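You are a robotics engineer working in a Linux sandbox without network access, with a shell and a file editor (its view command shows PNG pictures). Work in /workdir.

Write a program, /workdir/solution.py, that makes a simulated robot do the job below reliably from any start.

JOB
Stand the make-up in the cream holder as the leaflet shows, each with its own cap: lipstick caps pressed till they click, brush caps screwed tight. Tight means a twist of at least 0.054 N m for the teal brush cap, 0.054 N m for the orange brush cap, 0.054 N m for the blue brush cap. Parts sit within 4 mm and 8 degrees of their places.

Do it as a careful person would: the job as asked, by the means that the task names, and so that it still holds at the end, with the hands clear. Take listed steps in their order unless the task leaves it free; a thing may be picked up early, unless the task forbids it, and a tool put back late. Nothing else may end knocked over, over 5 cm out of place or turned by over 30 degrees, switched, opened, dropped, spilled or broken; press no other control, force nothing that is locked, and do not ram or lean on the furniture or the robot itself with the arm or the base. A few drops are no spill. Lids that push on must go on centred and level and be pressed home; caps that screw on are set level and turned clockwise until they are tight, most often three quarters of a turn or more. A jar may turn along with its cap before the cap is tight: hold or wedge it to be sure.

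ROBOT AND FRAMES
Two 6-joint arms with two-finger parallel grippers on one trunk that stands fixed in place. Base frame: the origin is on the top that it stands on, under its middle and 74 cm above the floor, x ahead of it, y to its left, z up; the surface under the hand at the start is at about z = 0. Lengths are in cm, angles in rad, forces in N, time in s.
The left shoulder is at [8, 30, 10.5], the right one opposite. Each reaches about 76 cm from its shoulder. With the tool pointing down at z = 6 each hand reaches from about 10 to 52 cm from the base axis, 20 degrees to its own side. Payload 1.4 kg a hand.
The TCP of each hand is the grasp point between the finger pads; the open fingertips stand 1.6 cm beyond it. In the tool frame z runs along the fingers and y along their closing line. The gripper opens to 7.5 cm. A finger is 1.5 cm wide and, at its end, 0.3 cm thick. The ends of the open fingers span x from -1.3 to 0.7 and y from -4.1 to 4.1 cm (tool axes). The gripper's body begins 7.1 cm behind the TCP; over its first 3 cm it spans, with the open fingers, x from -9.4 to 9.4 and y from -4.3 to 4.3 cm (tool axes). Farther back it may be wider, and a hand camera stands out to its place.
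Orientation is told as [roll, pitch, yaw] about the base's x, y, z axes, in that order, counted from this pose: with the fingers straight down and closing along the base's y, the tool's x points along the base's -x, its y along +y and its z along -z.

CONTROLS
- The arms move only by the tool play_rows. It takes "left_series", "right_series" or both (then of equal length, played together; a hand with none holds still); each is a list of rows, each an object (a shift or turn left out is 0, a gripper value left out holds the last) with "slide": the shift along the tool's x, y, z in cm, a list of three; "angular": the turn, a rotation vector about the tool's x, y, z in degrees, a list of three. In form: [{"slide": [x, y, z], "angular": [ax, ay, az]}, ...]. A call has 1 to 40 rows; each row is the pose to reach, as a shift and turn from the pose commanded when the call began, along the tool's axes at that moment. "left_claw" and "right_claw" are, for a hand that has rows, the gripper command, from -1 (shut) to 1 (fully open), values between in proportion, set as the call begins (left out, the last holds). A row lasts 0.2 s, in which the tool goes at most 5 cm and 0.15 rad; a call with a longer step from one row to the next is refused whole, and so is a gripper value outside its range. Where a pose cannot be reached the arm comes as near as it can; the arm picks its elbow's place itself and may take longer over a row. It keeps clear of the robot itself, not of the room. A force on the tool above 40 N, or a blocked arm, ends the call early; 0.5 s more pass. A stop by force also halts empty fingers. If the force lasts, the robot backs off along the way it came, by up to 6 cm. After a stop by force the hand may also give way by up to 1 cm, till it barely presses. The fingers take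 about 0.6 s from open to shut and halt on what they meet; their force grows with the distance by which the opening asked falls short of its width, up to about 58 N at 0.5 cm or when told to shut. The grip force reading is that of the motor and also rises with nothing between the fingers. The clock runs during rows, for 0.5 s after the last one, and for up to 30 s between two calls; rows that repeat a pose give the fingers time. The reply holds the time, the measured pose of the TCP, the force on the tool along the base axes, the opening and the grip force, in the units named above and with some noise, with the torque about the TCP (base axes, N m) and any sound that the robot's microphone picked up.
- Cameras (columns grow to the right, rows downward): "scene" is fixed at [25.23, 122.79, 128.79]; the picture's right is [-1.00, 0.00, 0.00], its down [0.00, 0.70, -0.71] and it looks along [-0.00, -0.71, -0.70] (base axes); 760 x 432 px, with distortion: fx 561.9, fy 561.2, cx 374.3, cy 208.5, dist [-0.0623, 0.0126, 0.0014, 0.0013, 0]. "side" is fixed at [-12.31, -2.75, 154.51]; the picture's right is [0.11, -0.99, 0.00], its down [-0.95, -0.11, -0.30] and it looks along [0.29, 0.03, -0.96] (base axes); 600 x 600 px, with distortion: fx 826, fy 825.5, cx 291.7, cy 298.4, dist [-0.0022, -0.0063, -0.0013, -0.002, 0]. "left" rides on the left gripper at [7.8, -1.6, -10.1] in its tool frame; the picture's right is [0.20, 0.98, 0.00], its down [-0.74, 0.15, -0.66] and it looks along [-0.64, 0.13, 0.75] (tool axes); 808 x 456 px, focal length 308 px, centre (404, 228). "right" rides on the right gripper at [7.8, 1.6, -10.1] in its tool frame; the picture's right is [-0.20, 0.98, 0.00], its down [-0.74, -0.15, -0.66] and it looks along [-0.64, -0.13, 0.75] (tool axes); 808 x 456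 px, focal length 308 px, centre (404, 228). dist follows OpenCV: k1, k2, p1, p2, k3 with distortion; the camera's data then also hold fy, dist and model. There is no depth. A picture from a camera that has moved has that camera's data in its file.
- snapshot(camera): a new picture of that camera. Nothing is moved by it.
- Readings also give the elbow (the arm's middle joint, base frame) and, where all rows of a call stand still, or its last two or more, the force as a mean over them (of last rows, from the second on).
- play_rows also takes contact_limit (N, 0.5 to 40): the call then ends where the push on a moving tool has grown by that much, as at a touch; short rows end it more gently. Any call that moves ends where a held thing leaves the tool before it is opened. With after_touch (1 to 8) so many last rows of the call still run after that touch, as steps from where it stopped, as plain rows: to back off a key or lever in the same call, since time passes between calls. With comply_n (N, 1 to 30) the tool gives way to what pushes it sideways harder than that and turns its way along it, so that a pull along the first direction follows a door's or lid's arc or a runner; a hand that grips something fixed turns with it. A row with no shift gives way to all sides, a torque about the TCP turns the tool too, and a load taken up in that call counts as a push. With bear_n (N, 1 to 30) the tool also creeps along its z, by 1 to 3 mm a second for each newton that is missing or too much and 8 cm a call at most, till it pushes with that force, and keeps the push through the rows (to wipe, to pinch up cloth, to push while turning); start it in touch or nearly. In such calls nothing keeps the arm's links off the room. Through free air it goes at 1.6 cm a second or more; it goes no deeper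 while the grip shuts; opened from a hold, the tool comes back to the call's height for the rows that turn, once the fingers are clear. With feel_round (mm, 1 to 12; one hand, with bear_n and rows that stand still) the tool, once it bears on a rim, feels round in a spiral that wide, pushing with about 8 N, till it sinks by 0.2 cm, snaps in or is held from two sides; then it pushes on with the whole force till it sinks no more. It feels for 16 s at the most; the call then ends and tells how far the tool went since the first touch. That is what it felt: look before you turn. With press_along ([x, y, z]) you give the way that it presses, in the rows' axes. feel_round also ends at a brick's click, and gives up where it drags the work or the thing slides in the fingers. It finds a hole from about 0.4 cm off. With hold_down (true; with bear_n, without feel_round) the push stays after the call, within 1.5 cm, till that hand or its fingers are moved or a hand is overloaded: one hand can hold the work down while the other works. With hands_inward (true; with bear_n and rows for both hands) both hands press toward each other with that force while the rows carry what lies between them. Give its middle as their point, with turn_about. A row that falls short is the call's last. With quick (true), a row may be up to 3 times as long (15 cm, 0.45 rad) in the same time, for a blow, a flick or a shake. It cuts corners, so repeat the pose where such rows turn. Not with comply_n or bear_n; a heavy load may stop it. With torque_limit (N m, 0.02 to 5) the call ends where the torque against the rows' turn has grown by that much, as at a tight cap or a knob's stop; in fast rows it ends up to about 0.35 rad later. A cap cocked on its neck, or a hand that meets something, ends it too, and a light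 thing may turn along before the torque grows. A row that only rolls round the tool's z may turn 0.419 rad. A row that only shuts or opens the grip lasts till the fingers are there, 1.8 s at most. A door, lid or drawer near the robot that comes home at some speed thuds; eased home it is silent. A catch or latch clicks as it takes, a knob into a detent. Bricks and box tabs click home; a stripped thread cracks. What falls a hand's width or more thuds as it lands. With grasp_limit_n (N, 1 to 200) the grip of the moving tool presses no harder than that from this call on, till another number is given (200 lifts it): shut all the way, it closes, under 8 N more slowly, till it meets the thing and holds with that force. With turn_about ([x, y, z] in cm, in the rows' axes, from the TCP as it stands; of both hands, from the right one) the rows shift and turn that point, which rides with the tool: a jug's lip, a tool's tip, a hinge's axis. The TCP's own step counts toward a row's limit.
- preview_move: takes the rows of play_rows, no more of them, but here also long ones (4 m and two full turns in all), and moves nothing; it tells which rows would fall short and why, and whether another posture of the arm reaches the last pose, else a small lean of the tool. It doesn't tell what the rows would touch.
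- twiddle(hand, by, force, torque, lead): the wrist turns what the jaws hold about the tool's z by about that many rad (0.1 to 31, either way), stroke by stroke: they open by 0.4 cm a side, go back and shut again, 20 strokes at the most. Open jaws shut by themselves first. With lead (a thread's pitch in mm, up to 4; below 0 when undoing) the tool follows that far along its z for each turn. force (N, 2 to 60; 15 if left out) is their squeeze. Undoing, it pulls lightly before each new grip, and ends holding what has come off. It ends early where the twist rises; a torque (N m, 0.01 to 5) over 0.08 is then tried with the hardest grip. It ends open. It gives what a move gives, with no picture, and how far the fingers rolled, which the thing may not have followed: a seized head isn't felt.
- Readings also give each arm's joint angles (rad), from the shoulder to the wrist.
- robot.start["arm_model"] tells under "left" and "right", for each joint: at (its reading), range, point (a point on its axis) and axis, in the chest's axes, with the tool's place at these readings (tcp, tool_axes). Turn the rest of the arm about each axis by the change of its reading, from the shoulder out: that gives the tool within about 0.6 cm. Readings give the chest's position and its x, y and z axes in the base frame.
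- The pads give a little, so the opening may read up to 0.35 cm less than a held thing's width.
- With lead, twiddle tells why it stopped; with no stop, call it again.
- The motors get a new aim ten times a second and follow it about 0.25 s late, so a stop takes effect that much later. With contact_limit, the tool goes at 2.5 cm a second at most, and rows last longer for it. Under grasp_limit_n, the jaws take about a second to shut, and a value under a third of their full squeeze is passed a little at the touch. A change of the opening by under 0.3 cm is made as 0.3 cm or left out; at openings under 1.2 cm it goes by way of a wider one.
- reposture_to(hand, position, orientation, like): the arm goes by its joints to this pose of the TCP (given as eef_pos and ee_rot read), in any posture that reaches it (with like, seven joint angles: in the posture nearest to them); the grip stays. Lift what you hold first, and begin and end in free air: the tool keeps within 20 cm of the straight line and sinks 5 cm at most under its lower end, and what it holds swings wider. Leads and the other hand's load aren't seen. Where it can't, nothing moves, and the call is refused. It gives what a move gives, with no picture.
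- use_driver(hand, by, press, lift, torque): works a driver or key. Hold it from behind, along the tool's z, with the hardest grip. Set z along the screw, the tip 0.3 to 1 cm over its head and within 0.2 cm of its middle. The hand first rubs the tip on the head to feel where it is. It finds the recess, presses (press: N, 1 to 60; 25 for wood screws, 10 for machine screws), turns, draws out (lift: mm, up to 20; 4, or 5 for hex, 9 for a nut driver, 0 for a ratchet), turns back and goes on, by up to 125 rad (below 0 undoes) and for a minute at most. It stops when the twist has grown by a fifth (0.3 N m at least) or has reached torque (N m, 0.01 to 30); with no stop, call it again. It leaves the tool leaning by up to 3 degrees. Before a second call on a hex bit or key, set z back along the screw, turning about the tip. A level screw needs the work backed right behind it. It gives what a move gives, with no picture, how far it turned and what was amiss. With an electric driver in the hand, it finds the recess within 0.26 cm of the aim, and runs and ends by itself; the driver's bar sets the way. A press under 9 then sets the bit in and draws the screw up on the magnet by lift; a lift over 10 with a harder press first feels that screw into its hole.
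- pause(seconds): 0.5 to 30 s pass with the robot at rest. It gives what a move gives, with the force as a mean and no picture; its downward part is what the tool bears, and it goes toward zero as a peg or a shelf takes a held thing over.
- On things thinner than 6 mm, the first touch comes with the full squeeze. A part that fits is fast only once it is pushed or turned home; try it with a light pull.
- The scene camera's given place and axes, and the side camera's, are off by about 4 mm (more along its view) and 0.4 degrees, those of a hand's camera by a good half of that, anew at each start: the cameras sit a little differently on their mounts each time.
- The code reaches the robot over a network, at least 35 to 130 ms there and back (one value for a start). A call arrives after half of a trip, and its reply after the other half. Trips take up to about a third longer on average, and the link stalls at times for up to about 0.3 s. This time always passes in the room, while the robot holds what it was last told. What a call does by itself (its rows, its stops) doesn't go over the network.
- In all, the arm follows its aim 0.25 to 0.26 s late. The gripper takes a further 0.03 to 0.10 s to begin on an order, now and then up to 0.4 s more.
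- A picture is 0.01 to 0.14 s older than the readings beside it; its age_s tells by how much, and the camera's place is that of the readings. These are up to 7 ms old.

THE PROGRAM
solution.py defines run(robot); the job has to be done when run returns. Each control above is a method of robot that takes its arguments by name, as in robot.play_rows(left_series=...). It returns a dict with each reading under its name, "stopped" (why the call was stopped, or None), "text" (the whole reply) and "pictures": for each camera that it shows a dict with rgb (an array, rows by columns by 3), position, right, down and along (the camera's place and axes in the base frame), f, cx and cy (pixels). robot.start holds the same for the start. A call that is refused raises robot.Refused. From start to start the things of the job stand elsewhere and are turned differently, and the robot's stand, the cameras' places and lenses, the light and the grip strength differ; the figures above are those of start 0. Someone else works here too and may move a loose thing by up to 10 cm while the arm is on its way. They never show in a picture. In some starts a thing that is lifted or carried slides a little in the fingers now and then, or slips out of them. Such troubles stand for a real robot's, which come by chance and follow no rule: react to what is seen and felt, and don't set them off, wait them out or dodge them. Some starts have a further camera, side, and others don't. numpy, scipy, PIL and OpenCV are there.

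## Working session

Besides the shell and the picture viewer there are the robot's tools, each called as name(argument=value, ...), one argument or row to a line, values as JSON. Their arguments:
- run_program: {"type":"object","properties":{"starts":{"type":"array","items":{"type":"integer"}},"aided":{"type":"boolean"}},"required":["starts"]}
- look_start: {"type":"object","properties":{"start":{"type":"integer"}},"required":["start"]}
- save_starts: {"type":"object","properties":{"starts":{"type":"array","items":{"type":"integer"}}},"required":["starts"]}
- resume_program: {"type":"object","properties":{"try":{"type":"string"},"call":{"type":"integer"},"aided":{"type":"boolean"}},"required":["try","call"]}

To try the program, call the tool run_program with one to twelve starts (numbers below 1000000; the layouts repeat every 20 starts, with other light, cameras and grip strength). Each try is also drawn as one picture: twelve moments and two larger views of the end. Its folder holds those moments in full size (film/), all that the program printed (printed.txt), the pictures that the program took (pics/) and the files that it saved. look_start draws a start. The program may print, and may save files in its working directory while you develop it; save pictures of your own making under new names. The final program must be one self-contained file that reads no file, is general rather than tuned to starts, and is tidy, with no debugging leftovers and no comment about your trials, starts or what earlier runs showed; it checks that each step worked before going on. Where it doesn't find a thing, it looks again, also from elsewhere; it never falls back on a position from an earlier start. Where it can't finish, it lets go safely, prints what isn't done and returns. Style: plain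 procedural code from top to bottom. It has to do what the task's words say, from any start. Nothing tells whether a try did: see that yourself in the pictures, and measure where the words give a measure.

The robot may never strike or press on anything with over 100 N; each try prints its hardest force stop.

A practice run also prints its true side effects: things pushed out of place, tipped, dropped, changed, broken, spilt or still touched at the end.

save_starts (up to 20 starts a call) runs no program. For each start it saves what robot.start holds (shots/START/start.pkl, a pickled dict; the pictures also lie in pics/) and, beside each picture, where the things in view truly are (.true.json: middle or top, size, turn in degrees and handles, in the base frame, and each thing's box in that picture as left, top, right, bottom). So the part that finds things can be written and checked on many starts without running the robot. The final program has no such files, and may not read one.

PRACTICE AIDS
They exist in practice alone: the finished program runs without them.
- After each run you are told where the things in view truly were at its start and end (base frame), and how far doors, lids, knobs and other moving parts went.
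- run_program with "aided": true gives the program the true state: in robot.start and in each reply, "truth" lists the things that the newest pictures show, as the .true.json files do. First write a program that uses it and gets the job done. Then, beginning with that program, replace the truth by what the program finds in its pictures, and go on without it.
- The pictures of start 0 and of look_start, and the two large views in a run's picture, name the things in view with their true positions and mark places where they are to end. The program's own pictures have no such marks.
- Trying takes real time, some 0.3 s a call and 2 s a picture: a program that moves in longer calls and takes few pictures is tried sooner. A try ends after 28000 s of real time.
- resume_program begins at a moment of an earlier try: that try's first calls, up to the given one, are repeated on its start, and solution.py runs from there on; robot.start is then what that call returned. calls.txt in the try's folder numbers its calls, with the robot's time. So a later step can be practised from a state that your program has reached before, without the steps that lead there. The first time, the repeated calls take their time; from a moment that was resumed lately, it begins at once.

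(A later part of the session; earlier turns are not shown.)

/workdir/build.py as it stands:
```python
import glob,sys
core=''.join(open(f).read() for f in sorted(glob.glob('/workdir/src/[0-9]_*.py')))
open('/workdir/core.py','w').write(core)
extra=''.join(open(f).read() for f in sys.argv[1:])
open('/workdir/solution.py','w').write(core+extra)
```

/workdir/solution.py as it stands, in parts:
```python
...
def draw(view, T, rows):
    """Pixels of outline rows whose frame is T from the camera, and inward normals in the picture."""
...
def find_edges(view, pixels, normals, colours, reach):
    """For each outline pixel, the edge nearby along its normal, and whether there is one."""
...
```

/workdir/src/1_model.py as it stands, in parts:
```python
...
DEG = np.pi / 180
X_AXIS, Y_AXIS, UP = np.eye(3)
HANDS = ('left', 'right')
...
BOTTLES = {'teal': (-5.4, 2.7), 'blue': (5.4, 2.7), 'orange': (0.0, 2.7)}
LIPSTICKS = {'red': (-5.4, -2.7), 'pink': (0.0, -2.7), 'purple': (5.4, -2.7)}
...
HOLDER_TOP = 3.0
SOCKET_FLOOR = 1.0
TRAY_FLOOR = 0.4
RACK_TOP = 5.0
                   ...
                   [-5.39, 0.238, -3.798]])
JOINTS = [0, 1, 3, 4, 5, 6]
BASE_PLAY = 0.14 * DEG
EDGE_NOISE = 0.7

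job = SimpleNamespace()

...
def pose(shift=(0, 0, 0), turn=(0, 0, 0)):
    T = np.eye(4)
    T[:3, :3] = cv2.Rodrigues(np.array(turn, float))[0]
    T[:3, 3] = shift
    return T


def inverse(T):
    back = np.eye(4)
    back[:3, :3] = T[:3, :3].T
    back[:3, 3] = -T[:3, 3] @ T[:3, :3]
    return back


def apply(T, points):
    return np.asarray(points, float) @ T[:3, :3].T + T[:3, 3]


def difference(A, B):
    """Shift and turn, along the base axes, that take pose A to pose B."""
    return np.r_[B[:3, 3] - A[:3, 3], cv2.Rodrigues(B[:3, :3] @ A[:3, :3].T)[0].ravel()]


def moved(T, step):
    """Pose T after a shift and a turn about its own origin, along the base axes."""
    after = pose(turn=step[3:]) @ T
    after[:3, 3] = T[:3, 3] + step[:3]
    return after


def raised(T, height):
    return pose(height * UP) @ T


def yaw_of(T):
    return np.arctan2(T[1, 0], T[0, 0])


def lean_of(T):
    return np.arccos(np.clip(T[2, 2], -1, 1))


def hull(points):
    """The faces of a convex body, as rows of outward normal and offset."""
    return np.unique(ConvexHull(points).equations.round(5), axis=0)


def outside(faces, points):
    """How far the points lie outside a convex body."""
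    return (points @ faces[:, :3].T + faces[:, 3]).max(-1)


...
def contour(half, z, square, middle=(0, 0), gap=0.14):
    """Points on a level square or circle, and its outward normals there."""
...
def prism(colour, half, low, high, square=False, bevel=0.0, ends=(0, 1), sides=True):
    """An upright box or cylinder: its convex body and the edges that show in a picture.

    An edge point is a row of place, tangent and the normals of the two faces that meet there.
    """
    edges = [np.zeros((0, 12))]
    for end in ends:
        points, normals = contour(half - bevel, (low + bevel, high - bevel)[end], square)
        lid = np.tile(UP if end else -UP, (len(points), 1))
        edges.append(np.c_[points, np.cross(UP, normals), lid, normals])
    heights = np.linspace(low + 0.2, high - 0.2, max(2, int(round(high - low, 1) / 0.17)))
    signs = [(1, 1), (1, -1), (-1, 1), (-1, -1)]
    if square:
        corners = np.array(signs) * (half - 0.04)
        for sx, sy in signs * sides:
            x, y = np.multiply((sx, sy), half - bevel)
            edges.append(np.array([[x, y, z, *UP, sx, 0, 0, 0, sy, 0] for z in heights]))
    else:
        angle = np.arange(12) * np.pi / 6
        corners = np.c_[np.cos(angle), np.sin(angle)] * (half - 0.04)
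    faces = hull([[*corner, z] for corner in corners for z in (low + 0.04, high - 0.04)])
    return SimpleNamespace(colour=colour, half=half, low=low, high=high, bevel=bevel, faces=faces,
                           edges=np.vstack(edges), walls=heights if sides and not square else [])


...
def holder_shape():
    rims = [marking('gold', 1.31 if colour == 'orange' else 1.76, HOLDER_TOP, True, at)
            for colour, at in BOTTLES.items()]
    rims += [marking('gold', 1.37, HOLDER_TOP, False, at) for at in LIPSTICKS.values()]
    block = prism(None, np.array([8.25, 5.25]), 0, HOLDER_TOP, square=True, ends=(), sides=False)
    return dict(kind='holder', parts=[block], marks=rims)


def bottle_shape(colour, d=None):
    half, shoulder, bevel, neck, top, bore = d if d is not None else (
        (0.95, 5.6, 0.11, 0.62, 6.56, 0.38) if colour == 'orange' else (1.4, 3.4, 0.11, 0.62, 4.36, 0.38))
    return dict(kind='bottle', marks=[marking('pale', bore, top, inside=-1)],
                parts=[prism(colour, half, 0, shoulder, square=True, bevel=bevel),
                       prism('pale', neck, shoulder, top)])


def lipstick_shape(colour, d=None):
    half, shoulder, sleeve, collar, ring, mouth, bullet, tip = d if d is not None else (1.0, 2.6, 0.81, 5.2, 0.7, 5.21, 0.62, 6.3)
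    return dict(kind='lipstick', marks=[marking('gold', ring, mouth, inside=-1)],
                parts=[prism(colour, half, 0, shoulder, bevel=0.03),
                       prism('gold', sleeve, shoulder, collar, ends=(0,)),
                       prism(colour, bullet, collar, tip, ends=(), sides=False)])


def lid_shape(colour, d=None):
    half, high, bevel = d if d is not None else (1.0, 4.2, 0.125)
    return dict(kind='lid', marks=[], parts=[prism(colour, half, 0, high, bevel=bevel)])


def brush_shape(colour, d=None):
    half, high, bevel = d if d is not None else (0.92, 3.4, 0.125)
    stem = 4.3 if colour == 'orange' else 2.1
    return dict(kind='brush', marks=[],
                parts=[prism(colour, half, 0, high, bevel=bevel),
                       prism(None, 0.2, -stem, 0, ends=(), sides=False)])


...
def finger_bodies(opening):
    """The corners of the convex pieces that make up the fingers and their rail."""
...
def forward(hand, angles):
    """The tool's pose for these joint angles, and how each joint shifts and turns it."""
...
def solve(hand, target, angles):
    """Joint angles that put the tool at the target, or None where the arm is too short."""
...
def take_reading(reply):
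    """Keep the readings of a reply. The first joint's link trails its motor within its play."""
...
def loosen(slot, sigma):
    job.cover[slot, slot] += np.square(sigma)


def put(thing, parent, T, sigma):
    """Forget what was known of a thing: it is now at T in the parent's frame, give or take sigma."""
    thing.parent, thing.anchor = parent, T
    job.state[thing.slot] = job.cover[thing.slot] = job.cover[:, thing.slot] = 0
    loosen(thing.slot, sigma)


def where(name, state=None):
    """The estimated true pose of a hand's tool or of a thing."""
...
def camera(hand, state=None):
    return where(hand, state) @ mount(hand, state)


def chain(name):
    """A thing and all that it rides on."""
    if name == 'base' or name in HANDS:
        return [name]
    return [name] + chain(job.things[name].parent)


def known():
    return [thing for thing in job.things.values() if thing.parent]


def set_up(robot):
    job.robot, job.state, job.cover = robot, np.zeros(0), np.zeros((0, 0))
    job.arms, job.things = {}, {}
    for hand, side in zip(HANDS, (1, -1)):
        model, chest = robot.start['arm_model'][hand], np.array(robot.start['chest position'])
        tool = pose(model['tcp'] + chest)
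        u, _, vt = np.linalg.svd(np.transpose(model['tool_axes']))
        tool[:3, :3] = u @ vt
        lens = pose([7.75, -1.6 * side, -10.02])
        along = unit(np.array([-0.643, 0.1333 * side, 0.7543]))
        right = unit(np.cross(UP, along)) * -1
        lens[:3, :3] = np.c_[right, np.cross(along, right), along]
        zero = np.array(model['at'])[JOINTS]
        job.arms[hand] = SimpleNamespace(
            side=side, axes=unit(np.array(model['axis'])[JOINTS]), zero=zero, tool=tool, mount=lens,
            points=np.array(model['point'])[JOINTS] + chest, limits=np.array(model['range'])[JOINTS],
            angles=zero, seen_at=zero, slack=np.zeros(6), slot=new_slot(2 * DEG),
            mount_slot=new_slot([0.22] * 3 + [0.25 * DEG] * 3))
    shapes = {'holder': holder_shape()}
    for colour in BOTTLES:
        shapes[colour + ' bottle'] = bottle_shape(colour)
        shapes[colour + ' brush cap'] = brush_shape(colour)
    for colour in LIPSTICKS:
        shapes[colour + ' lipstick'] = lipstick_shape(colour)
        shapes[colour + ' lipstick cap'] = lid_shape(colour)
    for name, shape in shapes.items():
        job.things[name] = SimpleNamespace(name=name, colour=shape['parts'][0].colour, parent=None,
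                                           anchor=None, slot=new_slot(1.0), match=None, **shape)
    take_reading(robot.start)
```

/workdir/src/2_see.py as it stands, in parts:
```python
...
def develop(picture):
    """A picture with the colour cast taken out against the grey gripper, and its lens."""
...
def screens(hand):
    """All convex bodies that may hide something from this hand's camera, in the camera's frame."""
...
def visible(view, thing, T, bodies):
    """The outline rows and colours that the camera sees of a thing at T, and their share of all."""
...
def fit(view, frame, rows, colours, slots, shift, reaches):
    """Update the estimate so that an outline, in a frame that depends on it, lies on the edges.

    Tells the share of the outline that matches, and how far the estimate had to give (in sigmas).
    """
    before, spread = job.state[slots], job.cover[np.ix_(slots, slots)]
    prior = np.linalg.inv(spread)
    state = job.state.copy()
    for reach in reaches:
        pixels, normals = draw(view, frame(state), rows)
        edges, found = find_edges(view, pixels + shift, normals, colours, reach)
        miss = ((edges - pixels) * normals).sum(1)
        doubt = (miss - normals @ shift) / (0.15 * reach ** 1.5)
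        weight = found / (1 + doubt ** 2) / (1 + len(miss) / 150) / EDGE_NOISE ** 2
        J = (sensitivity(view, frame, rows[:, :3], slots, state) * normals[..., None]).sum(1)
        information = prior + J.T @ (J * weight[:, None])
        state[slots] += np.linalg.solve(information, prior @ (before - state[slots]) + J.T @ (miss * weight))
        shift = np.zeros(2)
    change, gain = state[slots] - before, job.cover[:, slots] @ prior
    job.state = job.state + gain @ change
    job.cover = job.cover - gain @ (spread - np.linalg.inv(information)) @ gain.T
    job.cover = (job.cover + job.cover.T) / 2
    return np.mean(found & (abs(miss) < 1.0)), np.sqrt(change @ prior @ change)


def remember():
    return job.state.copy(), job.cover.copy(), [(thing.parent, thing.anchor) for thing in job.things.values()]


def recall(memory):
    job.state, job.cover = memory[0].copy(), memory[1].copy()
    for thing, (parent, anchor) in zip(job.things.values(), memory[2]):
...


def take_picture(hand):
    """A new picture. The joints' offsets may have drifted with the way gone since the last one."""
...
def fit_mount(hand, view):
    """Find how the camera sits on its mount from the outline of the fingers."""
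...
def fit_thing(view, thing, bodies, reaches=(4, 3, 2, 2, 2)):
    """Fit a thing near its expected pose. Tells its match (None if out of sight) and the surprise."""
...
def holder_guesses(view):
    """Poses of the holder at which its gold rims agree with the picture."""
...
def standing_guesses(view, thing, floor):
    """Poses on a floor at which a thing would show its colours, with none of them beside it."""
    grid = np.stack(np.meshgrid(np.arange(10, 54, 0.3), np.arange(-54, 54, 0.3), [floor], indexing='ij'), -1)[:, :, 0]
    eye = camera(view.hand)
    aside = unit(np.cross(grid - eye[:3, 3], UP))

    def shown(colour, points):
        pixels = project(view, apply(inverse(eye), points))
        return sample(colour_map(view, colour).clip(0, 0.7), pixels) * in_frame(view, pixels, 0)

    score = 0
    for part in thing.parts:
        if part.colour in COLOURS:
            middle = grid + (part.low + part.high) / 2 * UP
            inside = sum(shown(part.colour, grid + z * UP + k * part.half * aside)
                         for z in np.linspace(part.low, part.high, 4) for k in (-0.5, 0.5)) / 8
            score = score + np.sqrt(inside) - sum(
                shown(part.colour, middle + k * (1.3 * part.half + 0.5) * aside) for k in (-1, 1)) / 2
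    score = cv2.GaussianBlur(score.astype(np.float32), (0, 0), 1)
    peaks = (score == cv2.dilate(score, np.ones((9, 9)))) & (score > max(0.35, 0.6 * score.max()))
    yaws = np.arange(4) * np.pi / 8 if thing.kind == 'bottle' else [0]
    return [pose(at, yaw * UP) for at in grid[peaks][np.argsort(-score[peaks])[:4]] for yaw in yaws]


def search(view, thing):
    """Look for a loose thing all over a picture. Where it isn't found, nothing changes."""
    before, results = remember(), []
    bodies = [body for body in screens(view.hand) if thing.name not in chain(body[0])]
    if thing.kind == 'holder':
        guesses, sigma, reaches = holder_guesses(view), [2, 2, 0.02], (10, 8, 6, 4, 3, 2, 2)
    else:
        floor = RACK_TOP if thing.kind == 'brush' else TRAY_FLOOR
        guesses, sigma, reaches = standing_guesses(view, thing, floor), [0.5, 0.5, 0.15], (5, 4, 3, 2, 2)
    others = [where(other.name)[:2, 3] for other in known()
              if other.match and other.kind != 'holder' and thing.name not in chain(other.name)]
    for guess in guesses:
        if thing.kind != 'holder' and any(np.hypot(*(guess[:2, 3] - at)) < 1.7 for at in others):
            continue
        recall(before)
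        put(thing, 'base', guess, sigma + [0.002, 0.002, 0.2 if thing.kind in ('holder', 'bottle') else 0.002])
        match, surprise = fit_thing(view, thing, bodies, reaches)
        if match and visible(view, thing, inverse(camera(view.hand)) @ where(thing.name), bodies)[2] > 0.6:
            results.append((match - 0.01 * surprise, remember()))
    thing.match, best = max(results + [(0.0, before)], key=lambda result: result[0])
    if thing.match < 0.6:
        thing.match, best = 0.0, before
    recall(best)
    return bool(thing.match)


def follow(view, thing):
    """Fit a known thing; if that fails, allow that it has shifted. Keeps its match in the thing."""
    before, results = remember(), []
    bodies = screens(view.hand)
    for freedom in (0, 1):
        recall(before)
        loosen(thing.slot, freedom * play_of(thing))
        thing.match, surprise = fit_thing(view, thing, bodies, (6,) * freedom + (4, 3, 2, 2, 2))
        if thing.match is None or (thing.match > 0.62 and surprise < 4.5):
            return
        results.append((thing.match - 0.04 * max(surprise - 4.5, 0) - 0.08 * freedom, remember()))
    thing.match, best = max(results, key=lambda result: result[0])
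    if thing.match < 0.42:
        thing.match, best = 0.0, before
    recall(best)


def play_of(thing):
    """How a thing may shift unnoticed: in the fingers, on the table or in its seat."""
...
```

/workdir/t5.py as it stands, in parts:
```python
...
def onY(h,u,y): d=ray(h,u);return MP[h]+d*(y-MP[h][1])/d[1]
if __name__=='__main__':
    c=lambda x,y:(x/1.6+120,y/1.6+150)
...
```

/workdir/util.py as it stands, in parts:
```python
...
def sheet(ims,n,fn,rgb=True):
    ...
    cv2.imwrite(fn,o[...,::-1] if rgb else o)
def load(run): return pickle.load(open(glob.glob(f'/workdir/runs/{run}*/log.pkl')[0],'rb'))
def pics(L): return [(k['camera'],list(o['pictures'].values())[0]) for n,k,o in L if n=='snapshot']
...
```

```bash
cd /workdir && python - <<'E'
s=open('src/1_model.py').read()
s=s.replace("""def hull(points):""","""def wrapped(angle, period=2 * np.pi):
    return (angle + period / 2) % period - period / 2


def hull(points):""")
s=s.replace("""    return SimpleNamespace(colour=colour, half=half, low=low, high=high, bevel=bevel, faces=faces,
""","""    skin = np.vstack([contour(half + 0.1 * square, z, square, gap=0.5)[0] for z in (high, high - 0.7)])
    return SimpleNamespace(colour=colour, half=half, low=low, high=high, bevel=bevel, faces=faces, skin=skin,
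""")
s=s.replace("return dict(kind='holder', parts=[block], marks=rims)","return dict(kind='holder', parts=[block], marks=rims)")
s=s.replace("return dict(kind='bottle', marks=","return dict(kind='bottle', width=2 * half, pinch=3.9 if colour == 'orange' else 2.7,\n                marks=")
s=s.replace("return dict(kind='lipstick', marks=","return dict(kind='lipstick', width=2 * sleeve, pinch=3.5,\n                marks=")
s=s.replace("return dict(kind='lid', marks=","return dict(kind='lid', width=2 * half, pinch=2.3, marks=")
s=s.replace("return dict(kind='brush', marks=","return dict(kind='brush', width=2 * half, pinch=1.7, marks=")
s=s.replace("JOINTS = [0","PINCH = np.array([-0.1, 0.0, 1.3])\nJOINTS = [0")
s=s.replace("""    for name, shape in shapes.items():
        job.things[name] = SimpleNamespace(name=name, colour=shape['parts'][0].colour, parent=None,
""","""    for name, shape in shapes.items():
        job.things[name] = SimpleNamespace(name=name, colour=shape['parts'][0].colour, parent=None,
                                           hand='right' if name.endswith('cap') else 'left', sightings=0,
""")
open('src/1_model.py','w').write(s)
s=open('src/2_see.py').read()
s=s.replace("""        information = prior + J.T @ (J * weight[:, None])
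        state[slots] += np.linalg.solve(information, prior @ (before - state[slots]) + J.T @ (miss * weight))
""","""        weighted = (J - weight @ J / (weight.sum() + EDGE_BIAS ** -2)).T * weight
        information = prior + weighted @ J
        state[slots] += np.linalg.solve(information, prior @ (before - state[slots]) + weighted @ miss)
""")
a=s.index("def search(");b=s.index("def follow(")
s=s[:a]+'''def search(view, thing):
    """Look for a loose thing all over a picture. Where it isn't found, nothing changes."""
    before, results = remember(), [(0.0, 0.0, remember())]
    bodies = [body for body in screens(view.hand) if thing.name not in chain(body[0])]
    if thing.kind == 'holder':
        guesses, sigma, reaches = holder_guesses(view), [2, 2, 0.02], (10, 8, 6, 4, 3, 2, 2)
    else:
        floor = RACK_TOP if thing.kind == 'brush' else TRAY_FLOOR
        guesses, sigma, reaches = standing_guesses(view, thing, floor), [0.5, 0.5, 0.1], (5, 4, 3, 2, 2)
    last = where(thing.name)[:2, 3] if thing.sightings > 1 else None
    for guess in guesses:
        if last is not None and np.hypot(*(guess[:2, 3] - last)) > 14:
            continue
        if last is None and thing.kind != 'holder':
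            if (guess[1, 3] - where('holder')[1, 3]) * job.arms[thing.hand].side < 0:
                continue
        recall(before)
        put(thing, 'base', guess, sigma + [0.002, 0.002, 0.2 if thing.kind in ('holder', 'bottle') else 0.002])
        match, surprise = fit_thing(view, thing, bodies, reaches)
        share = visible(view, thing, inverse(camera(view.hand)) @ where(thing.name), bodies)[2]
        if match and match > 0.6 and share > 0.7:
            results.append((match * (1 + share) - 0.02 * surprise, match, remember()))
    _, thing.match, best = max(results, key=lambda result: result[0])
    recall(best)
    return bool(thing.match)


'''+s[b:]
s=s.replace("np.arange(10, 54, 0.3), np.arange(-54","np.arange(10, job.far, 0.3), np.arange(-54")
s+='''

def look(hand, wanted=()):
    """Take a picture and fit all things to it. Loose things that aren't in their places, and
    wanted ones that aren't known yet, are searched for."""
    view = take_picture(hand)
    eye = camera(hand)[:3, 3]
    for thing in sorted(known(), key=lambda thing: (thing.kind != 'holder',
                                                    np.linalg.norm(where(thing.name)[:3, 3] - eye))):
        loosen(thing.slot, 0.02 * play_of(thing))
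        follow(view, thing)
        if thing.match == 0 and thing.parent == 'base' and search(view, thing):
            print(f'The {thing.name} has been moved.')
        thing.sightings += bool(thing.match)
    for thing in wanted:
        if not thing.parent:
            thing.sightings += search(view, thing)
    return view
'''
open('src/2_see.py','w').write(s)
s=open('src/1_model.py').read()
s=s.replace("EDGE_NOISE = 0.7\n","EDGE_NOISE = 0.7\nEDGE_BIAS = 0.4\n").replace("job.arms, job.things = {}, {}","job.arms, job.things, job.far, job.wide = {}, {}, 47.0, 60.0")
open('src/1_model.py','w').write(s)
E
cat > src/3_move.py <<'E'


# ---------------------------------------------------------------- planning

def bearing(hand, point):
    away = point[:2] - job.arms[hand].points[0, :2]
    return np.arctan2(away[1], away[0])


def heading_of(tool):
    return np.arctan2(-tool[0, 1], tool[1, 1])


def tool_at(point, heading, tilt):
    """The tool with its fingertips round a point, leaning by tilt so that they point along heading."""
    return pose(point, heading * UP) @ pose(turn=(np.pi - tilt) * Y_AXIS) @ pose(-PINCH)


def posture(hand, tool):
    """The joint readings that truly put the tool there, and the room left to the joints' limits."""
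    arm = job.arms[hand]
    angles = arm.zero.copy()
    angles[0] = -bearing(hand, tool[:3, 3])
    angles[5] = wrapped(heading_of(tool) + angles[0])
    angles = solve(hand, tool, angles)
    if angles is None:
        return arm.angles, -1.0
    angles = angles - job.state[arm.slot]
    return angles, min((angles - arm.limits[:, 0]).min(), (arm.limits[:, 1] - angles).min())


def within_reach(hand, tool):
    """The tool's pose, leaned outward as far as the wrist needs it."""
    axis = pose(turn=bearing(hand, tool[:3, 3]) * UP)[:3, 1]
    for _ in range(12):
        room = posture(hand, tool)[1]
        if room > 1.5 * DEG:
            break
        tool = moved(tool, np.r_[0, 0, 0, -axis * np.clip(0.8 * (2.5 * DEG - room), DEG, 8 * DEG)])
    return tool


def gripper(hand, opening):
    """Corners and faces of the convex pieces of a gripper with its camera."""
    box = np.array([[x, y, z] for x in (-2.4, 2.4) for y in (-2.4, 2.4) for z in (0.3, -3)])
    pieces = finger_bodies(opening) + [apply(job.arms[hand].mount, box)]
    return np.vstack(pieces), [hull(piece) for piece in pieces]


def clutter(*but):
    """Points on the upper edges of all things, but for the named ones."""
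    return np.vstack([apply(where(thing.name), part.skin) for thing in known() for part in thing.parts
                      if thing.name not in but and chain(thing.name)[-1] == 'base'] + [[[0, 0, -9]]])


def clearance(tool, body, points):
    """How far the gripper keeps from these points and from what stands behind and beside the trays."""
    corners, pieces = body
    x, y, z = apply(tool, corners).T
    local = apply(inverse(tool), points)
    return min(min(outside(faces, local).min() for faces in pieces), z.min(),
               (job.far + 5 + 0.3 * z - x).min(), np.maximum(job.wide - y, z - 8.5).min())


def awkwardness(hand, tools, body, points):
    """The cost of taking the tool through these poses; the first one is the lowest."""
    room = min(posture(hand, tool)[1] for tool in tools)
    gap = min(clearance(tool, body, points) for tool in tools)
    turn = wrapped(heading_of(tools[0]) - bearing(hand, tools[0][:3, 3]))
    return (max(6 - room / DEG, 0) ** 2 / 20 + 20 * (room < 0) + max(1.2 - gap, 0) ** 2 * 3 + 10 * (gap < 0.15)
            + 0.4 * turn ** 2)


def headings(hand, thing, T):
    """The headings from which the fingers can hold a thing that stands at T."""
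    ahead = bearing(hand, T[:3, 3])
    if thing.kind == 'bottle':
        return ahead + wrapped(yaw_of(T) - ahead, np.pi / 2) + np.pi / 2 * np.arange(-1, 2)
    return ahead + np.arange(-90, 91, 15) * DEG


# ---------------------------------------------------------------- moving

def play(hand, readings, **options):
    """Play rows that lead to these readings of the tool's pose."""
    back = inverse(job.arms[hand].read)
    steps = [difference(np.eye(4), back @ reading) for reading in readings]
    rows = [{'slide': step[:3].tolist(), 'angular': (step[3:] / DEG).tolist()} for step in steps]
    if 'opening' in options:
        options[hand + '_claw'] = float(np.clip(options.pop('opening') / 3.75 - 1, -1, 1))
    take_reading(job.robot.play_rows(**{hand + '_series': rows}, **options))
    return job.reply


def reading_for(hand, tool):
    return forward(hand, posture(hand, tool)[0])[0]


def glide(hand, *tools, pace=3.0, **options):
    """Take the tool in straight lines through these poses. Tells why it was stopped, if it was."""
    readings, start = [job.arms[hand].read], where(hand)
    for tool in tools:
        way = difference(start, tool)
        count = int(max(np.linalg.norm(way[:3]) / pace, np.linalg.norm(way[3:]) / 0.11) * 1.3) + 1
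        for share in np.arange(1, count + 1) / count:
            eased = share - np.sin(2 * np.pi * share) / 25
            readings.append(reading_for(hand, within_reach(hand, moved(start, eased * way))))
        start = tool
    rows = []
    for before, after in zip(readings, readings[1:]):
        way = difference(before, after)
        count = int(max(np.linalg.norm(way[:3]) / 4.5, np.linalg.norm(way[3:]) / 0.13)) + 1
        rows += [moved(before, way * (k + 1) / count) for k in range(count)]
    for first in range(0, len(rows), 38):
        stopped = play(hand, rows[first:first + 38] + rows[first:first + 38][-1:], **options)['stopped']
        if stopped:
            return stopped
    return None


def settle(hand, tool):
    """Come to rest at a pose nearby. A dying wiggle of all joints takes out their friction."""
    angles = posture(hand, tool)[0] - job.arms[hand].slack
    wiggle = np.array([0.7, 1, -1, 1, 1, 1]) * DEG
    sizes = (0, 0.5, -0.45, 0.4, -0.35, 0.3, -0.25, 0.2, -0.15, 0.1, -0.05, 0)
    play(hand, [forward(hand, angles + size * wiggle)[0] for size in sizes])


def set_opening(hand, opening, **options):
    play(hand, [job.arms[hand].read] * 2, opening=opening, **options)


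def held(hand):
    return next((thing for thing in known() if thing.parent == hand), None)


def travel(hand, tool, **options):
    """Go up, over all that stands near the way, and down to a pose."""
    start, thing = where(hand), held(hand)
    hang = 2.0
    if thing:
        hang = max(hang, start[2, 3] - apply(where(thing.name), min(part.low for part in thing.parts) * UP)[2])
    line = np.linspace(start[:2, 3], tool[:2, 3], 20)
    points = clutter()
    near = np.linalg.norm(points[:, None, :2] - line, axis=2).min(1) < 9
    height = max(points[near, 2].max(initial=RACK_TOP) + 1.8 + hang, tool[2, 3])
    stops = [raised(start, max(height - start[2, 3], 0)), raised(tool, height - tool[2, 3]), tool]
    return glide(hand, *stops, **options)
E
cat > src/4_job.py <<'E'


# ---------------------------------------------------------------- the job

class Trouble(Exception):
    """A step didn't work out."""


def viewpoint(hand, x, y, z=16.0, turn=0.0):
    point = np.array([x, y, z])
    return within_reach(hand, tool_at(point, bearing(hand, point) + turn, 0))


def park(hand):
    travel(hand, viewpoint(hand, 24, 30 * job.arms[hand].side, 15), opening=7.5)


def survey(hand):
    """Find the holder, which also tells the arm's offsets, and then the things on this hand's side."""
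    side, holder = job.arms[hand].side, job.things['holder']
    holder.parent, holder.sightings = None, 0
    for x, y in ((29, 9), (36, 8), (23, 4), (31, 0), (39, -2), (25, -6), (33, 16)):
        glide(hand, viewpoint(hand, x, y * side, 17))
        look(hand, [holder])
        if holder.match == 0:
            holder.parent, holder.sightings = None, 0
        if holder.sightings > 1:
            break
    else:
        raise Trouble('the holder was not found')
    own = [thing for thing in job.things.values() if thing.hand == hand and thing is not holder]
    middle = where('holder')[1, 3] + 20 * side
    for x, y in ((37, 0), (32, 3), (27, 0), (23, -3), (41, -4), (30, -7), (36, 8), (25, 8), (21, 3), (33, -2)):
        glide(hand, viewpoint(hand, x, middle + y * side, 16))
        look(hand, own)
        for thing in own:
            if thing.match == 0 and thing.sightings < 2:
                thing.parent, thing.sightings = None, 0
        if all(thing.sightings > 1 for thing in own):
            break
    park(hand)


def seat_of(thing):
    """What a thing belongs in or on, its pose in that frame, and from how high it is guided in."""
    if thing.kind in ('bottle', 'lipstick'):
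        return 'holder', pose([*(BOTTLES | LIPSTICKS)[thing.colour], SOCKET_FLOOR]), HOLDER_TOP - SOCKET_FLOOR
    owner = job.things[thing.colour + (' lipstick' if thing.kind == 'lid' else ' bottle')]
    height = owner.parts[0].high + (0.25 if thing.kind == 'brush' else 0)
    return owner.name, pose(height * UP), owner.parts[-1].high - height - min(part.low for part in thing.parts)


def seated(thing, heading, height=0.0):
    """The pose of a thing at some height over its seat."""
    owner, seat, _ = seat_of(thing)
    T = where(owner) @ seat
    if thing.kind == 'bottle':
        heading = yaw_of(T) + np.round((heading - yaw_of(T)) / (np.pi / 2)) * np.pi / 2
    return pose(T[:3, 3] + height * UP, heading * UP)


def best_placing(hand, thing, grip):
    """The cost and the heading of the handiest way to seat a thing whose pose in the tool is grip."""
    owner, seat, entry = seat_of(thing)
    body, points = gripper(hand, thing.width + 1.2), clutter(thing.name, owner, 'holder')
    return min((awkwardness(hand, [seated(thing, heading, height) @ inverse(grip) for height in (0, entry + 1)],
                            body, points), heading)
               for heading in headings(hand, thing, where(owner) @ seat))


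def best_grasp(hand, thing):
    """The heading and tilt that suit both the picking and the seating of a thing."""
    T, body, points = where(thing.name), gripper(hand, thing.width + 1.8), clutter(thing.name)
    point, lift = apply(T, thing.pinch * UP), 1.5 - min(part.low for part in thing.parts)
    options = []
    for tilt in np.arange(4, 37, 4) * DEG:
        cost, heading = min((awkwardness(hand, [tool_at(point + height * UP, heading, tilt) for height in (0, lift)],
                                         body, points), heading) for heading in headings(hand, thing, T))
        cost += best_placing(hand, thing, inverse(tool_at(thing.pinch * UP, 0, tilt)))[0] + 3 * tilt ** 2
        options.append((cost, heading, tilt))
        if cost > min(options)[0] + 0.3 and min(options)[0] < 1:
            break
    note('grasp', thing.name, np.round(np.array(min(options)) / [1, DEG, DEG], 1))
    return min(options)[1:]


def steer(hand, aim, point, within, needed=()):
    """Look and correct till a point of the tool is within some cm of where aim() wants the tool."""
    for attempt in range(7):
        look(hand)
        tool, target = where(hand), aim()
        error = apply(target, point) - apply(tool, point)
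        turn = np.linalg.norm(difference(tool, target)[3:])
        note('steer', error.round(2), round(turn / DEG, 1))
        if np.hypot(*error[:2]) < within * (1 + attempt / 5) and abs(error[2]) < 0.25 and turn < 1.5 * DEG:
            return
        if np.linalg.norm(error) > 2.5 or turn > 6 * DEG:
            glide(hand, target)
        else:
            settle(hand, target)


def pick(hand, thing):
    heading, tilt = best_grasp(hand, thing)
    above = thing.parts[-1].high - thing.pinch + 1.3

    def aim(height):
        T = where(thing.name)
        turn = wrapped(yaw_of(T) - heading, np.pi / 2) if thing.kind == 'bottle' else 0
        return tool_at(apply(T, thing.pinch * UP) + height * UP, heading + turn, tilt)

    travel(hand, aim(above + 1.5), opening=thing.width + 2.4, grasp_limit_n=20)
    look(hand)
    glide(hand, within_reach(hand, aim(above)), pace=1)
    steer(hand, lambda: within_reach(hand, aim(above)), PINCH, 0.25)
    note('down', glide(hand, aim(0), pace=1, opening=thing.width + 1.8, contact_limit=12))
    steer(hand, lambda: aim(0), PINCH, 0.1)
    T = inverse(where(hand)) @ where(thing.name)
    set_opening(hand, 0)
    note('grip', job.arms[hand].opening, job.reply[hand + '_gripper_force'])
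    grip = pose(T[:3, 3] * [1, 0, 1], np.arctan2(T[0, 2], T[2, 2]) * Y_AXIS)
    put(thing, hand, grip, [0.08, 0.05, 0.08, DEG, 1.5 * DEG, DEG])
    look(hand)
    glide(hand, raised(where(hand), 1.5 - min(part.low for part in thing.parts)), pace=1)
    look(hand)
    note('in hand', job.state[thing.slot][:3].round(2), (job.state[thing.slot][3:] / DEG).round(1))


def bring(hand, thing):
    owner, seat, entry = seat_of(thing)

    def aim(height):
        return seated(thing, heading, height) @ inverse(where(thing.name)) @ where(hand)

    def tip():
        return apply(inverse(where(hand)) @ where(thing.name), min(part.low for part in thing.parts) * UP)

    heading = best_placing(hand, thing, inverse(where(hand)) @ where(thing.name))[1]
    travel(hand, aim(entry + 2.5))
    look(hand)
    glide(hand, aim(entry + 0.8), pace=1)
    steer(hand, lambda: aim(entry + 0.8), tip(), 0.06)
    return aim


def let_go(hand, thing):
    owner, seat, _ = seat_of(thing)
    T = inverse(where(owner)) @ where(thing.name)
    note('release at', (T[:3, 3] - seat[:3, 3]).round(2), round(lean_of(T) / DEG, 1))
    set_opening(hand, thing.width + 1.2)
    turn = 0 if thing.kind == 'bottle' else yaw_of(T)
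    put(thing, owner, seat @ pose(turn=turn * UP), [0.05, 0.05, 0.4, 1.5 * DEG, 1.5 * DEG, 2 * DEG])
    look(hand)
    glide(hand, raised(where(hand), thing.parts[-1].high - thing.pinch + 2), pace=1)
    look(hand)
    note('seated', job.state[thing.slot][:3].round(2), (job.state[thing.slot][3:] / DEG).round(1))


def stand(thing):
    hand = thing.hand
    pick(hand, thing)
    aim = bring(hand, thing)
    note('insert', glide(hand, aim(-0.1), pace=0.5, contact_limit=10))
    look(hand)
    let_go(hand, thing)


def prepare(robot):
    set_up(robot)
    for hand in HANDS:
        fit_mount(hand, develop(robot.start['pictures'][hand]))
    for hand in HANDS[::-1]:
        survey(hand)
    points = clutter()
    job.far, job.wide = min(points[:, 0].max() + 1, 47), points[:, 1].max() + 4
E
cat > dbg.py <<'E'


import pickle as _pickle, traceback as _tb, time as _time
np.set_printoptions(linewidth=220, suppress=True, precision=3)
_notes = []
def note(*a):
    _notes.append(f'[{len(getattr(job.robot,"log",[]))-1}] ' + ' '.join(str(x) for x in a))
class _Log:
    def __init__(s, robot):
        s.r = robot; s.start = robot.start; s.Refused = robot.Refused; s.log = [('start', {}, robot.start)]
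    def __getattr__(s, n):
        def f(**k):
            o = getattr(s.r, n)(**k)
            c = dict(o)
            if c.get('pictures'): c['pictures'] = {h: dict(p, rgb=cv2.imencode('.png', p['rgb'])[1]) for h, p in c['pictures'].items()}
            s.log.append((n, k, c))
            if n != 'snapshot':
                extra = [l for l in o['text'].split('\n') if not l.startswith(('t:', 'left_', 'right_', 'chest', 'right joints', 'left joints'))]
                if extra or o.get('stopped'): note('REPLY', n, o.get('stopped'), extra)
            return o
        return f
_look = look
def look(hand, wanted=()):
    T = where(hand); v = _look(hand, wanted); d = difference(T, where(hand))
    note('   look', hand[0], d[:3].round(2), (d[3:] / DEG).round(1), ' '.join(f'{t.name[:2]}{t.kind[:3]}:{t.match:.2f}' for t in known() if t.match is not None))
    if getattr(job, 'hook', None): job.hook(v)
    return v
_run = run
def run(robot):
    R = _Log(robot)
    try:
        _run(R)
    except Exception:
        print(_tb.format_exc()[-900:]); note(_tb.format_exc())
    finally:
        if not hasattr(robot, 'offline'):
            _pickle.dump(R.log, open('log.pkl', 'wb')); open('notes.txt', 'w').write('\n'.join(_notes) + '\n')
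E
cat > x1.py <<'E'


def run(robot):
    prepare(robot)
    for t in known(): note(t.name, where(t.name)[:3,3].round(2), round(yaw_of(where(t.name))/DEG), t.sightings)
    for n in ('teal bottle','orange bottle','red lipstick'):
        stand(job.things[n])
    park('left')
E
python build.py x1.py dbg.py && python -c "import solution"
```

```text
(no output)
```

run_program(
  starts=[4],
)

```text
start 4: the program ran to its end; ended at 143 s after 103 calls; force stops 0; side effects: none; picture: runs/007_start4/film.png
truly, at the start (base frame, cm): cream make-up holder middle [32.1, -2.5, 1.5], turned -73.0 degrees; red lipstick middle [29.1, 13.5, 3.6], turned -89.0 degrees; pink lipstick middle [28.8, 24.3, 3.6], turned -89.0 degrees; purple lipstick middle [28.9, 18.9, 3.6], turned -89.0 degrees; teal nail varnish middle [37.9, 19.1, 2.6], turned -99.0 degrees; orange lip gloss middle [38.1, 13.7, 3.7], turned -87.0 degrees; blue nail varnish middle [37.8, 24.5, 2.6], turned -75.0 degrees; red lipstick cap middle [27.9, -24.1, 2.5], turned 91.0 degrees; pink lipstick cap middle [28.0, -29.5, 2.5], turned 91.0 degrees; purple lipstick cap middle [27.9, -18.7, 2.5], turned 91.0 degrees; teal brush cap middle [37.0, -29.4, 5.7], turned 91.0 degrees; orange brush cap middle [36.9, -18.6, 4.6], turned 91.0 degrees; blue brush cap middle [36.9, -24.0, 5.7], turned 91.0 degrees; grey cap tray middle [32.4, -24.0, 2.5], turned -89.0 degrees; blue make-up tray middle [33.4, 19.0, 0.7], turned -89.0 degrees; white laundry basket middle [29.3, 44.2, 3.0], turned 0.0 degrees
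truly, at the end (base frame, cm): cream make-up holder middle [32.1, -2.5, 1.5], turned -73.0 degrees; red lipstick middle [29.4, 0.4, 4.0], turned -134.0 degrees; pink lipstick middle [28.8, 24.3, 3.6], turned -89.0 degrees; purple lipstick middle [28.9, 18.9, 3.6], turned -89.0 degrees; teal nail varnish middle [33.1, 3.4, 3.4], turned -165.0 degrees; orange lip gloss middle [34.6, -1.7, 4.5], turned -164.0 degrees; blue nail varnish middle [37.8, 24.5, 2.6], turned -75.0 degrees; red lipstick cap middle [27.9, -24.1, 2.5], turned 91.0 degrees; pink lipstick cap middle [28.0, -29.5, 2.5], turned 91.0 degrees; purple lipstick cap middle [27.9, -18.7, 2.5], turned 91.0 degrees; teal brush cap middle [37.0, -29.4, 5.7], turned 91.0 degrees; orange brush cap middle [36.9, -18.6, 4.6], turned 91.0 degrees; blue brush cap middle [36.9, -24.0, 5.7], turned 91.0 degrees; grey cap tray middle [32.4, -24.0, 2.5], turned -89.0 degrees; white laundry basket middle [29.3, 44.2, 3.0], turned 0.0 degrees; blue make-up tray middle [33.4, 19.0, 0.7], turned -89.0 degrees
```

```bash
cd /workdir && cat runs/007_start4/notes.txt
```

```text
cat: runs/007_start4/notes.txt: No such file or directory
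```

View /workdir/runs/007_start4/film.png

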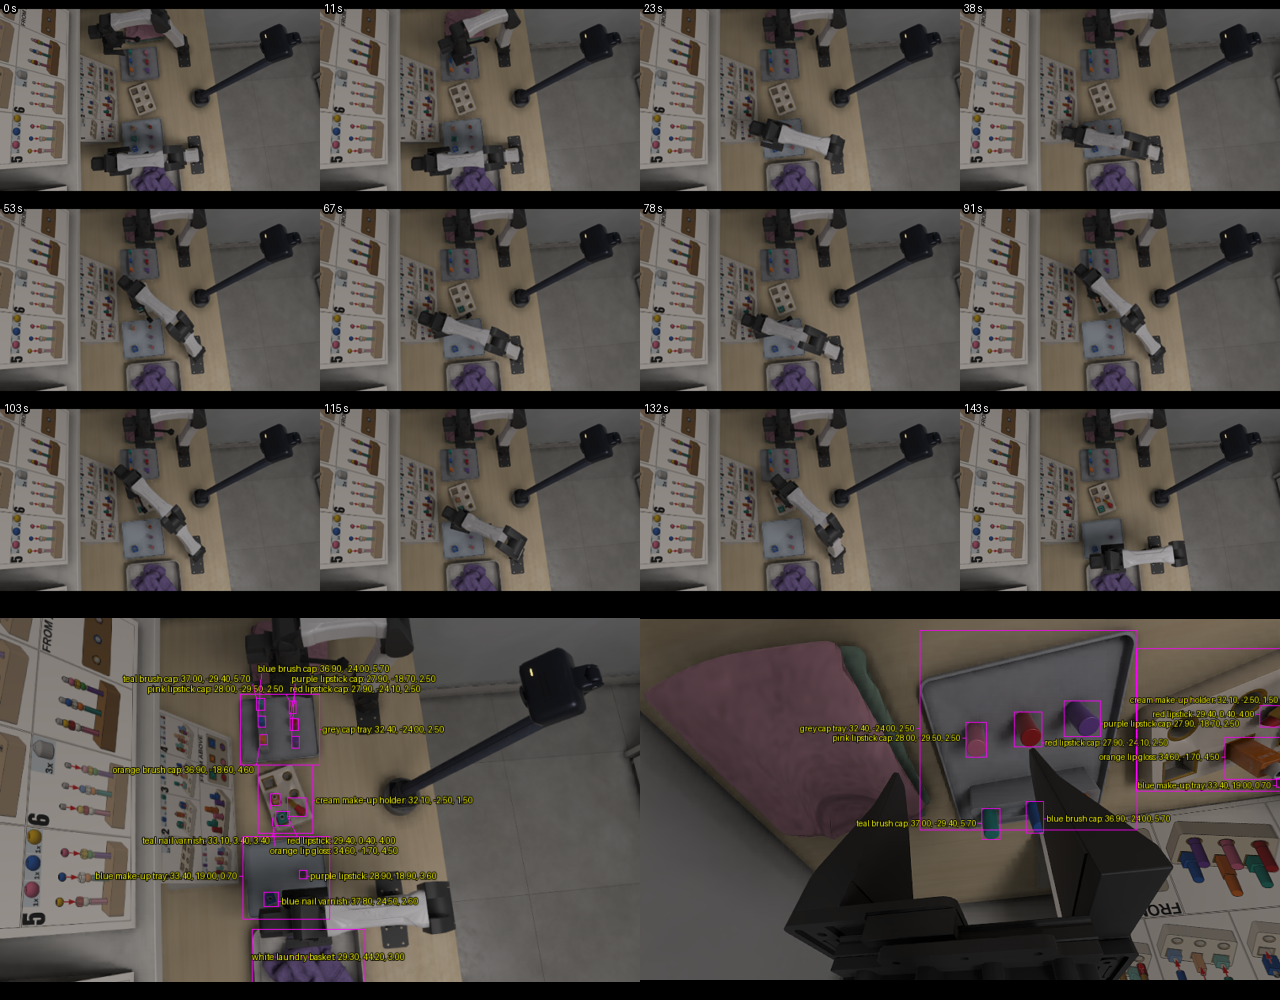

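```bash
cd /workdir && sed -i "s/if not hasattr(robot, 'offline'):/if type(robot).__name__ != 'Replay':/" dbg.py && sed -i 's/SOCKET_FLOOR = 1.0/SOCKET_FLOOR = 1.2/' src/1_model.py && python build.py x1.py dbg.py && cat > rp.py <<'E'
"""Replay a logged run offline: python rp.py RUN call call ... -> overlays in v/a.png"""
import sys,glob,pickle,importlib.util,cv2,numpy as np
from util import sheet
def logof(run):
    L=pickle.load(open(glob.glob(f'/workdir/runs/{run}*/log.pkl')[0],'rb'));return L
def dec(o):
    o=dict(o)
    if o.get('pictures'): o['pictures']={h:dict(p,rgb=cv2.imdecode(p['rgb'],1) if p['rgb'].ndim<3 else p['rgb']) for h,p in o['pictures'].items()}
    return o
class Done(BaseException): pass
class Replay:
    Refused=ValueError
    def __init__(s,L,last=1e9): s.L=L;s.i=0;s.start=L[0][2];s.last=last
    def __getattr__(s,n):
        def f(**k):
            s.i+=1
            if s.i>=len(s.L) or s.i>s.last: raise Done
            if s.L[s.i][0]!=n: print('diverged at',s.i,n,s.L[s.i][0]);raise Done
            return dec(s.L[s.i][2])
        return f
def module(path):
    sp=importlib.util.spec_from_file_location('sol',path);m=importlib.util.module_from_spec(sp);sp.loader.exec_module(m);return m
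def overlay(m,view,g=1.7,s=2):
    o=cv2.resize(np.clip(view.rgb*g,0,255).astype('uint8'),None,fx=s,fy=s,interpolation=cv2.INTER_CUBIC)
    B=m.screens(view.hand)
    for t in m.known():
        T=m.inverse(m.camera(view.hand))@m.where(t.name);rows,col,sh=m.visible(view,t,T,B)
        if len(rows)<3: continue
        px,n=m.draw(view,T,rows);e,f=m.find_edges(view,px,n,col,2)
        for u,ok in zip(px,f&(abs(((e-px)*n).sum(1))<1)):
            cv2.circle(o,tuple((((u+.5)*s-.5)*8).round().astype(int)),6,(0,255,0) if ok else (255,0,0),-1,cv2.LINE_AA,3)
    return o
if __name__=='__main__':
    run=sys.argv[1];want=[int(a) for a in sys.argv[2:] if a.isdigit()];full='full' in sys.argv
    m=module('solution.py' if 'new' in sys.argv else glob.glob(f'runs/{run}*/solution.py')[0]);R=Replay(logof(run),max(want));ims=[]
    def hook(v):
        if R.i in want:
            o=overlay(m,v,s=1.15) if full else overlay(m,v,s=2)[:620,500:1120].copy()
            cv2.putText(o,str(R.i),(5,25),0,.8,(255,255,0),2);ims.append(o)
    m.job.hook=hook
    try: m.run(R)
    except Done: pass
    if 'notes' in sys.argv: print('\n'.join(m._notes))
    sheet(ims,2 if full else 3,'v/a.png')
E
```

```text
(no output)
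```

run_program(
  starts=[4],
)

```text
start 4: the program ran to its end; ended at 145 s after 105 calls; force stops 0; side effects: none; picture: runs/008_start4/film.png
truly, at the start (base frame, cm): cream make-up holder middle [32.1, -2.5, 1.5], turned -73.0 degrees; red lipstick middle [29.1, 13.5, 3.6], turned -89.0 degrees; pink lipstick middle [28.8, 24.3, 3.6], turned -89.0 degrees; purple lipstick middle [28.9, 18.9, 3.6], turned -89.0 degrees; teal nail varnish middle [37.9, 19.1, 2.6], turned -99.0 degrees; orange lip gloss middle [38.1, 13.7, 3.7], turned -87.0 degrees; blue nail varnish middle [37.8, 24.5, 2.6], turned -75.0 degrees; red lipstick cap middle [27.9, -24.1, 2.5], turned 91.0 degrees; pink lipstick cap middle [28.0, -29.5, 2.5], turned 91.0 degrees; purple lipstick cap middle [27.9, -18.7, 2.5], turned 91.0 degrees; teal brush cap middle [37.0, -29.4, 5.7], turned 91.0 degrees; orange brush cap middle [36.9, -18.6, 4.6], turned 91.0 degrees; blue brush cap middle [36.9, -24.0, 5.7], turned 91.0 degrees; grey cap tray middle [32.4, -24.0, 2.5], turned -89.0 degrees; blue make-up tray middle [33.4, 19.0, 0.7], turned -89.0 degrees; white laundry basket middle [29.3, 44.2, 3.0], turned 0.0 degrees
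truly, at the end (base frame, cm): cream make-up holder middle [32.1, -2.5, 1.5], turned -73.0 degrees; red lipstick middle [27.9, 1.9, 4.4], turned -91.0 degrees; pink lipstick middle [28.8, 24.3, 3.6], turned -89.0 degrees; purple lipstick middle [28.9, 18.9, 3.6], turned -89.0 degrees; teal nail varnish middle [33.1, 3.4, 3.4], turned -163.0 degrees; orange lip gloss middle [34.6, -1.8, 4.5], turned -164.0 degrees; blue nail varnish middle [37.8, 24.5, 2.6], turned -75.0 degrees; red lipstick cap middle [27.9, -24.1, 2.5], turned 91.0 degrees; pink lipstick cap middle [28.0, -29.5, 2.5], turned 91.0 degrees; purple lipstick cap middle [27.9, -18.7, 2.5], turned 91.0 degrees; teal brush cap middle [37.0, -29.4, 5.7], turned 91.0 degrees; orange brush cap middle [36.9, -18.6, 4.6], turned 91.0 degrees; blue brush cap middle [36.9, -24.0, 5.7], turned 91.0 degrees; grey cap tray middle [32.4, -24.0, 2.5], turned -89.0 degrees; blue make-up tray middle [33.4, 19.0, 0.7], turned -89.0 degrees; white laundry basket middle [29.3, 44.2, 3.0], turned 0.0 degrees
```

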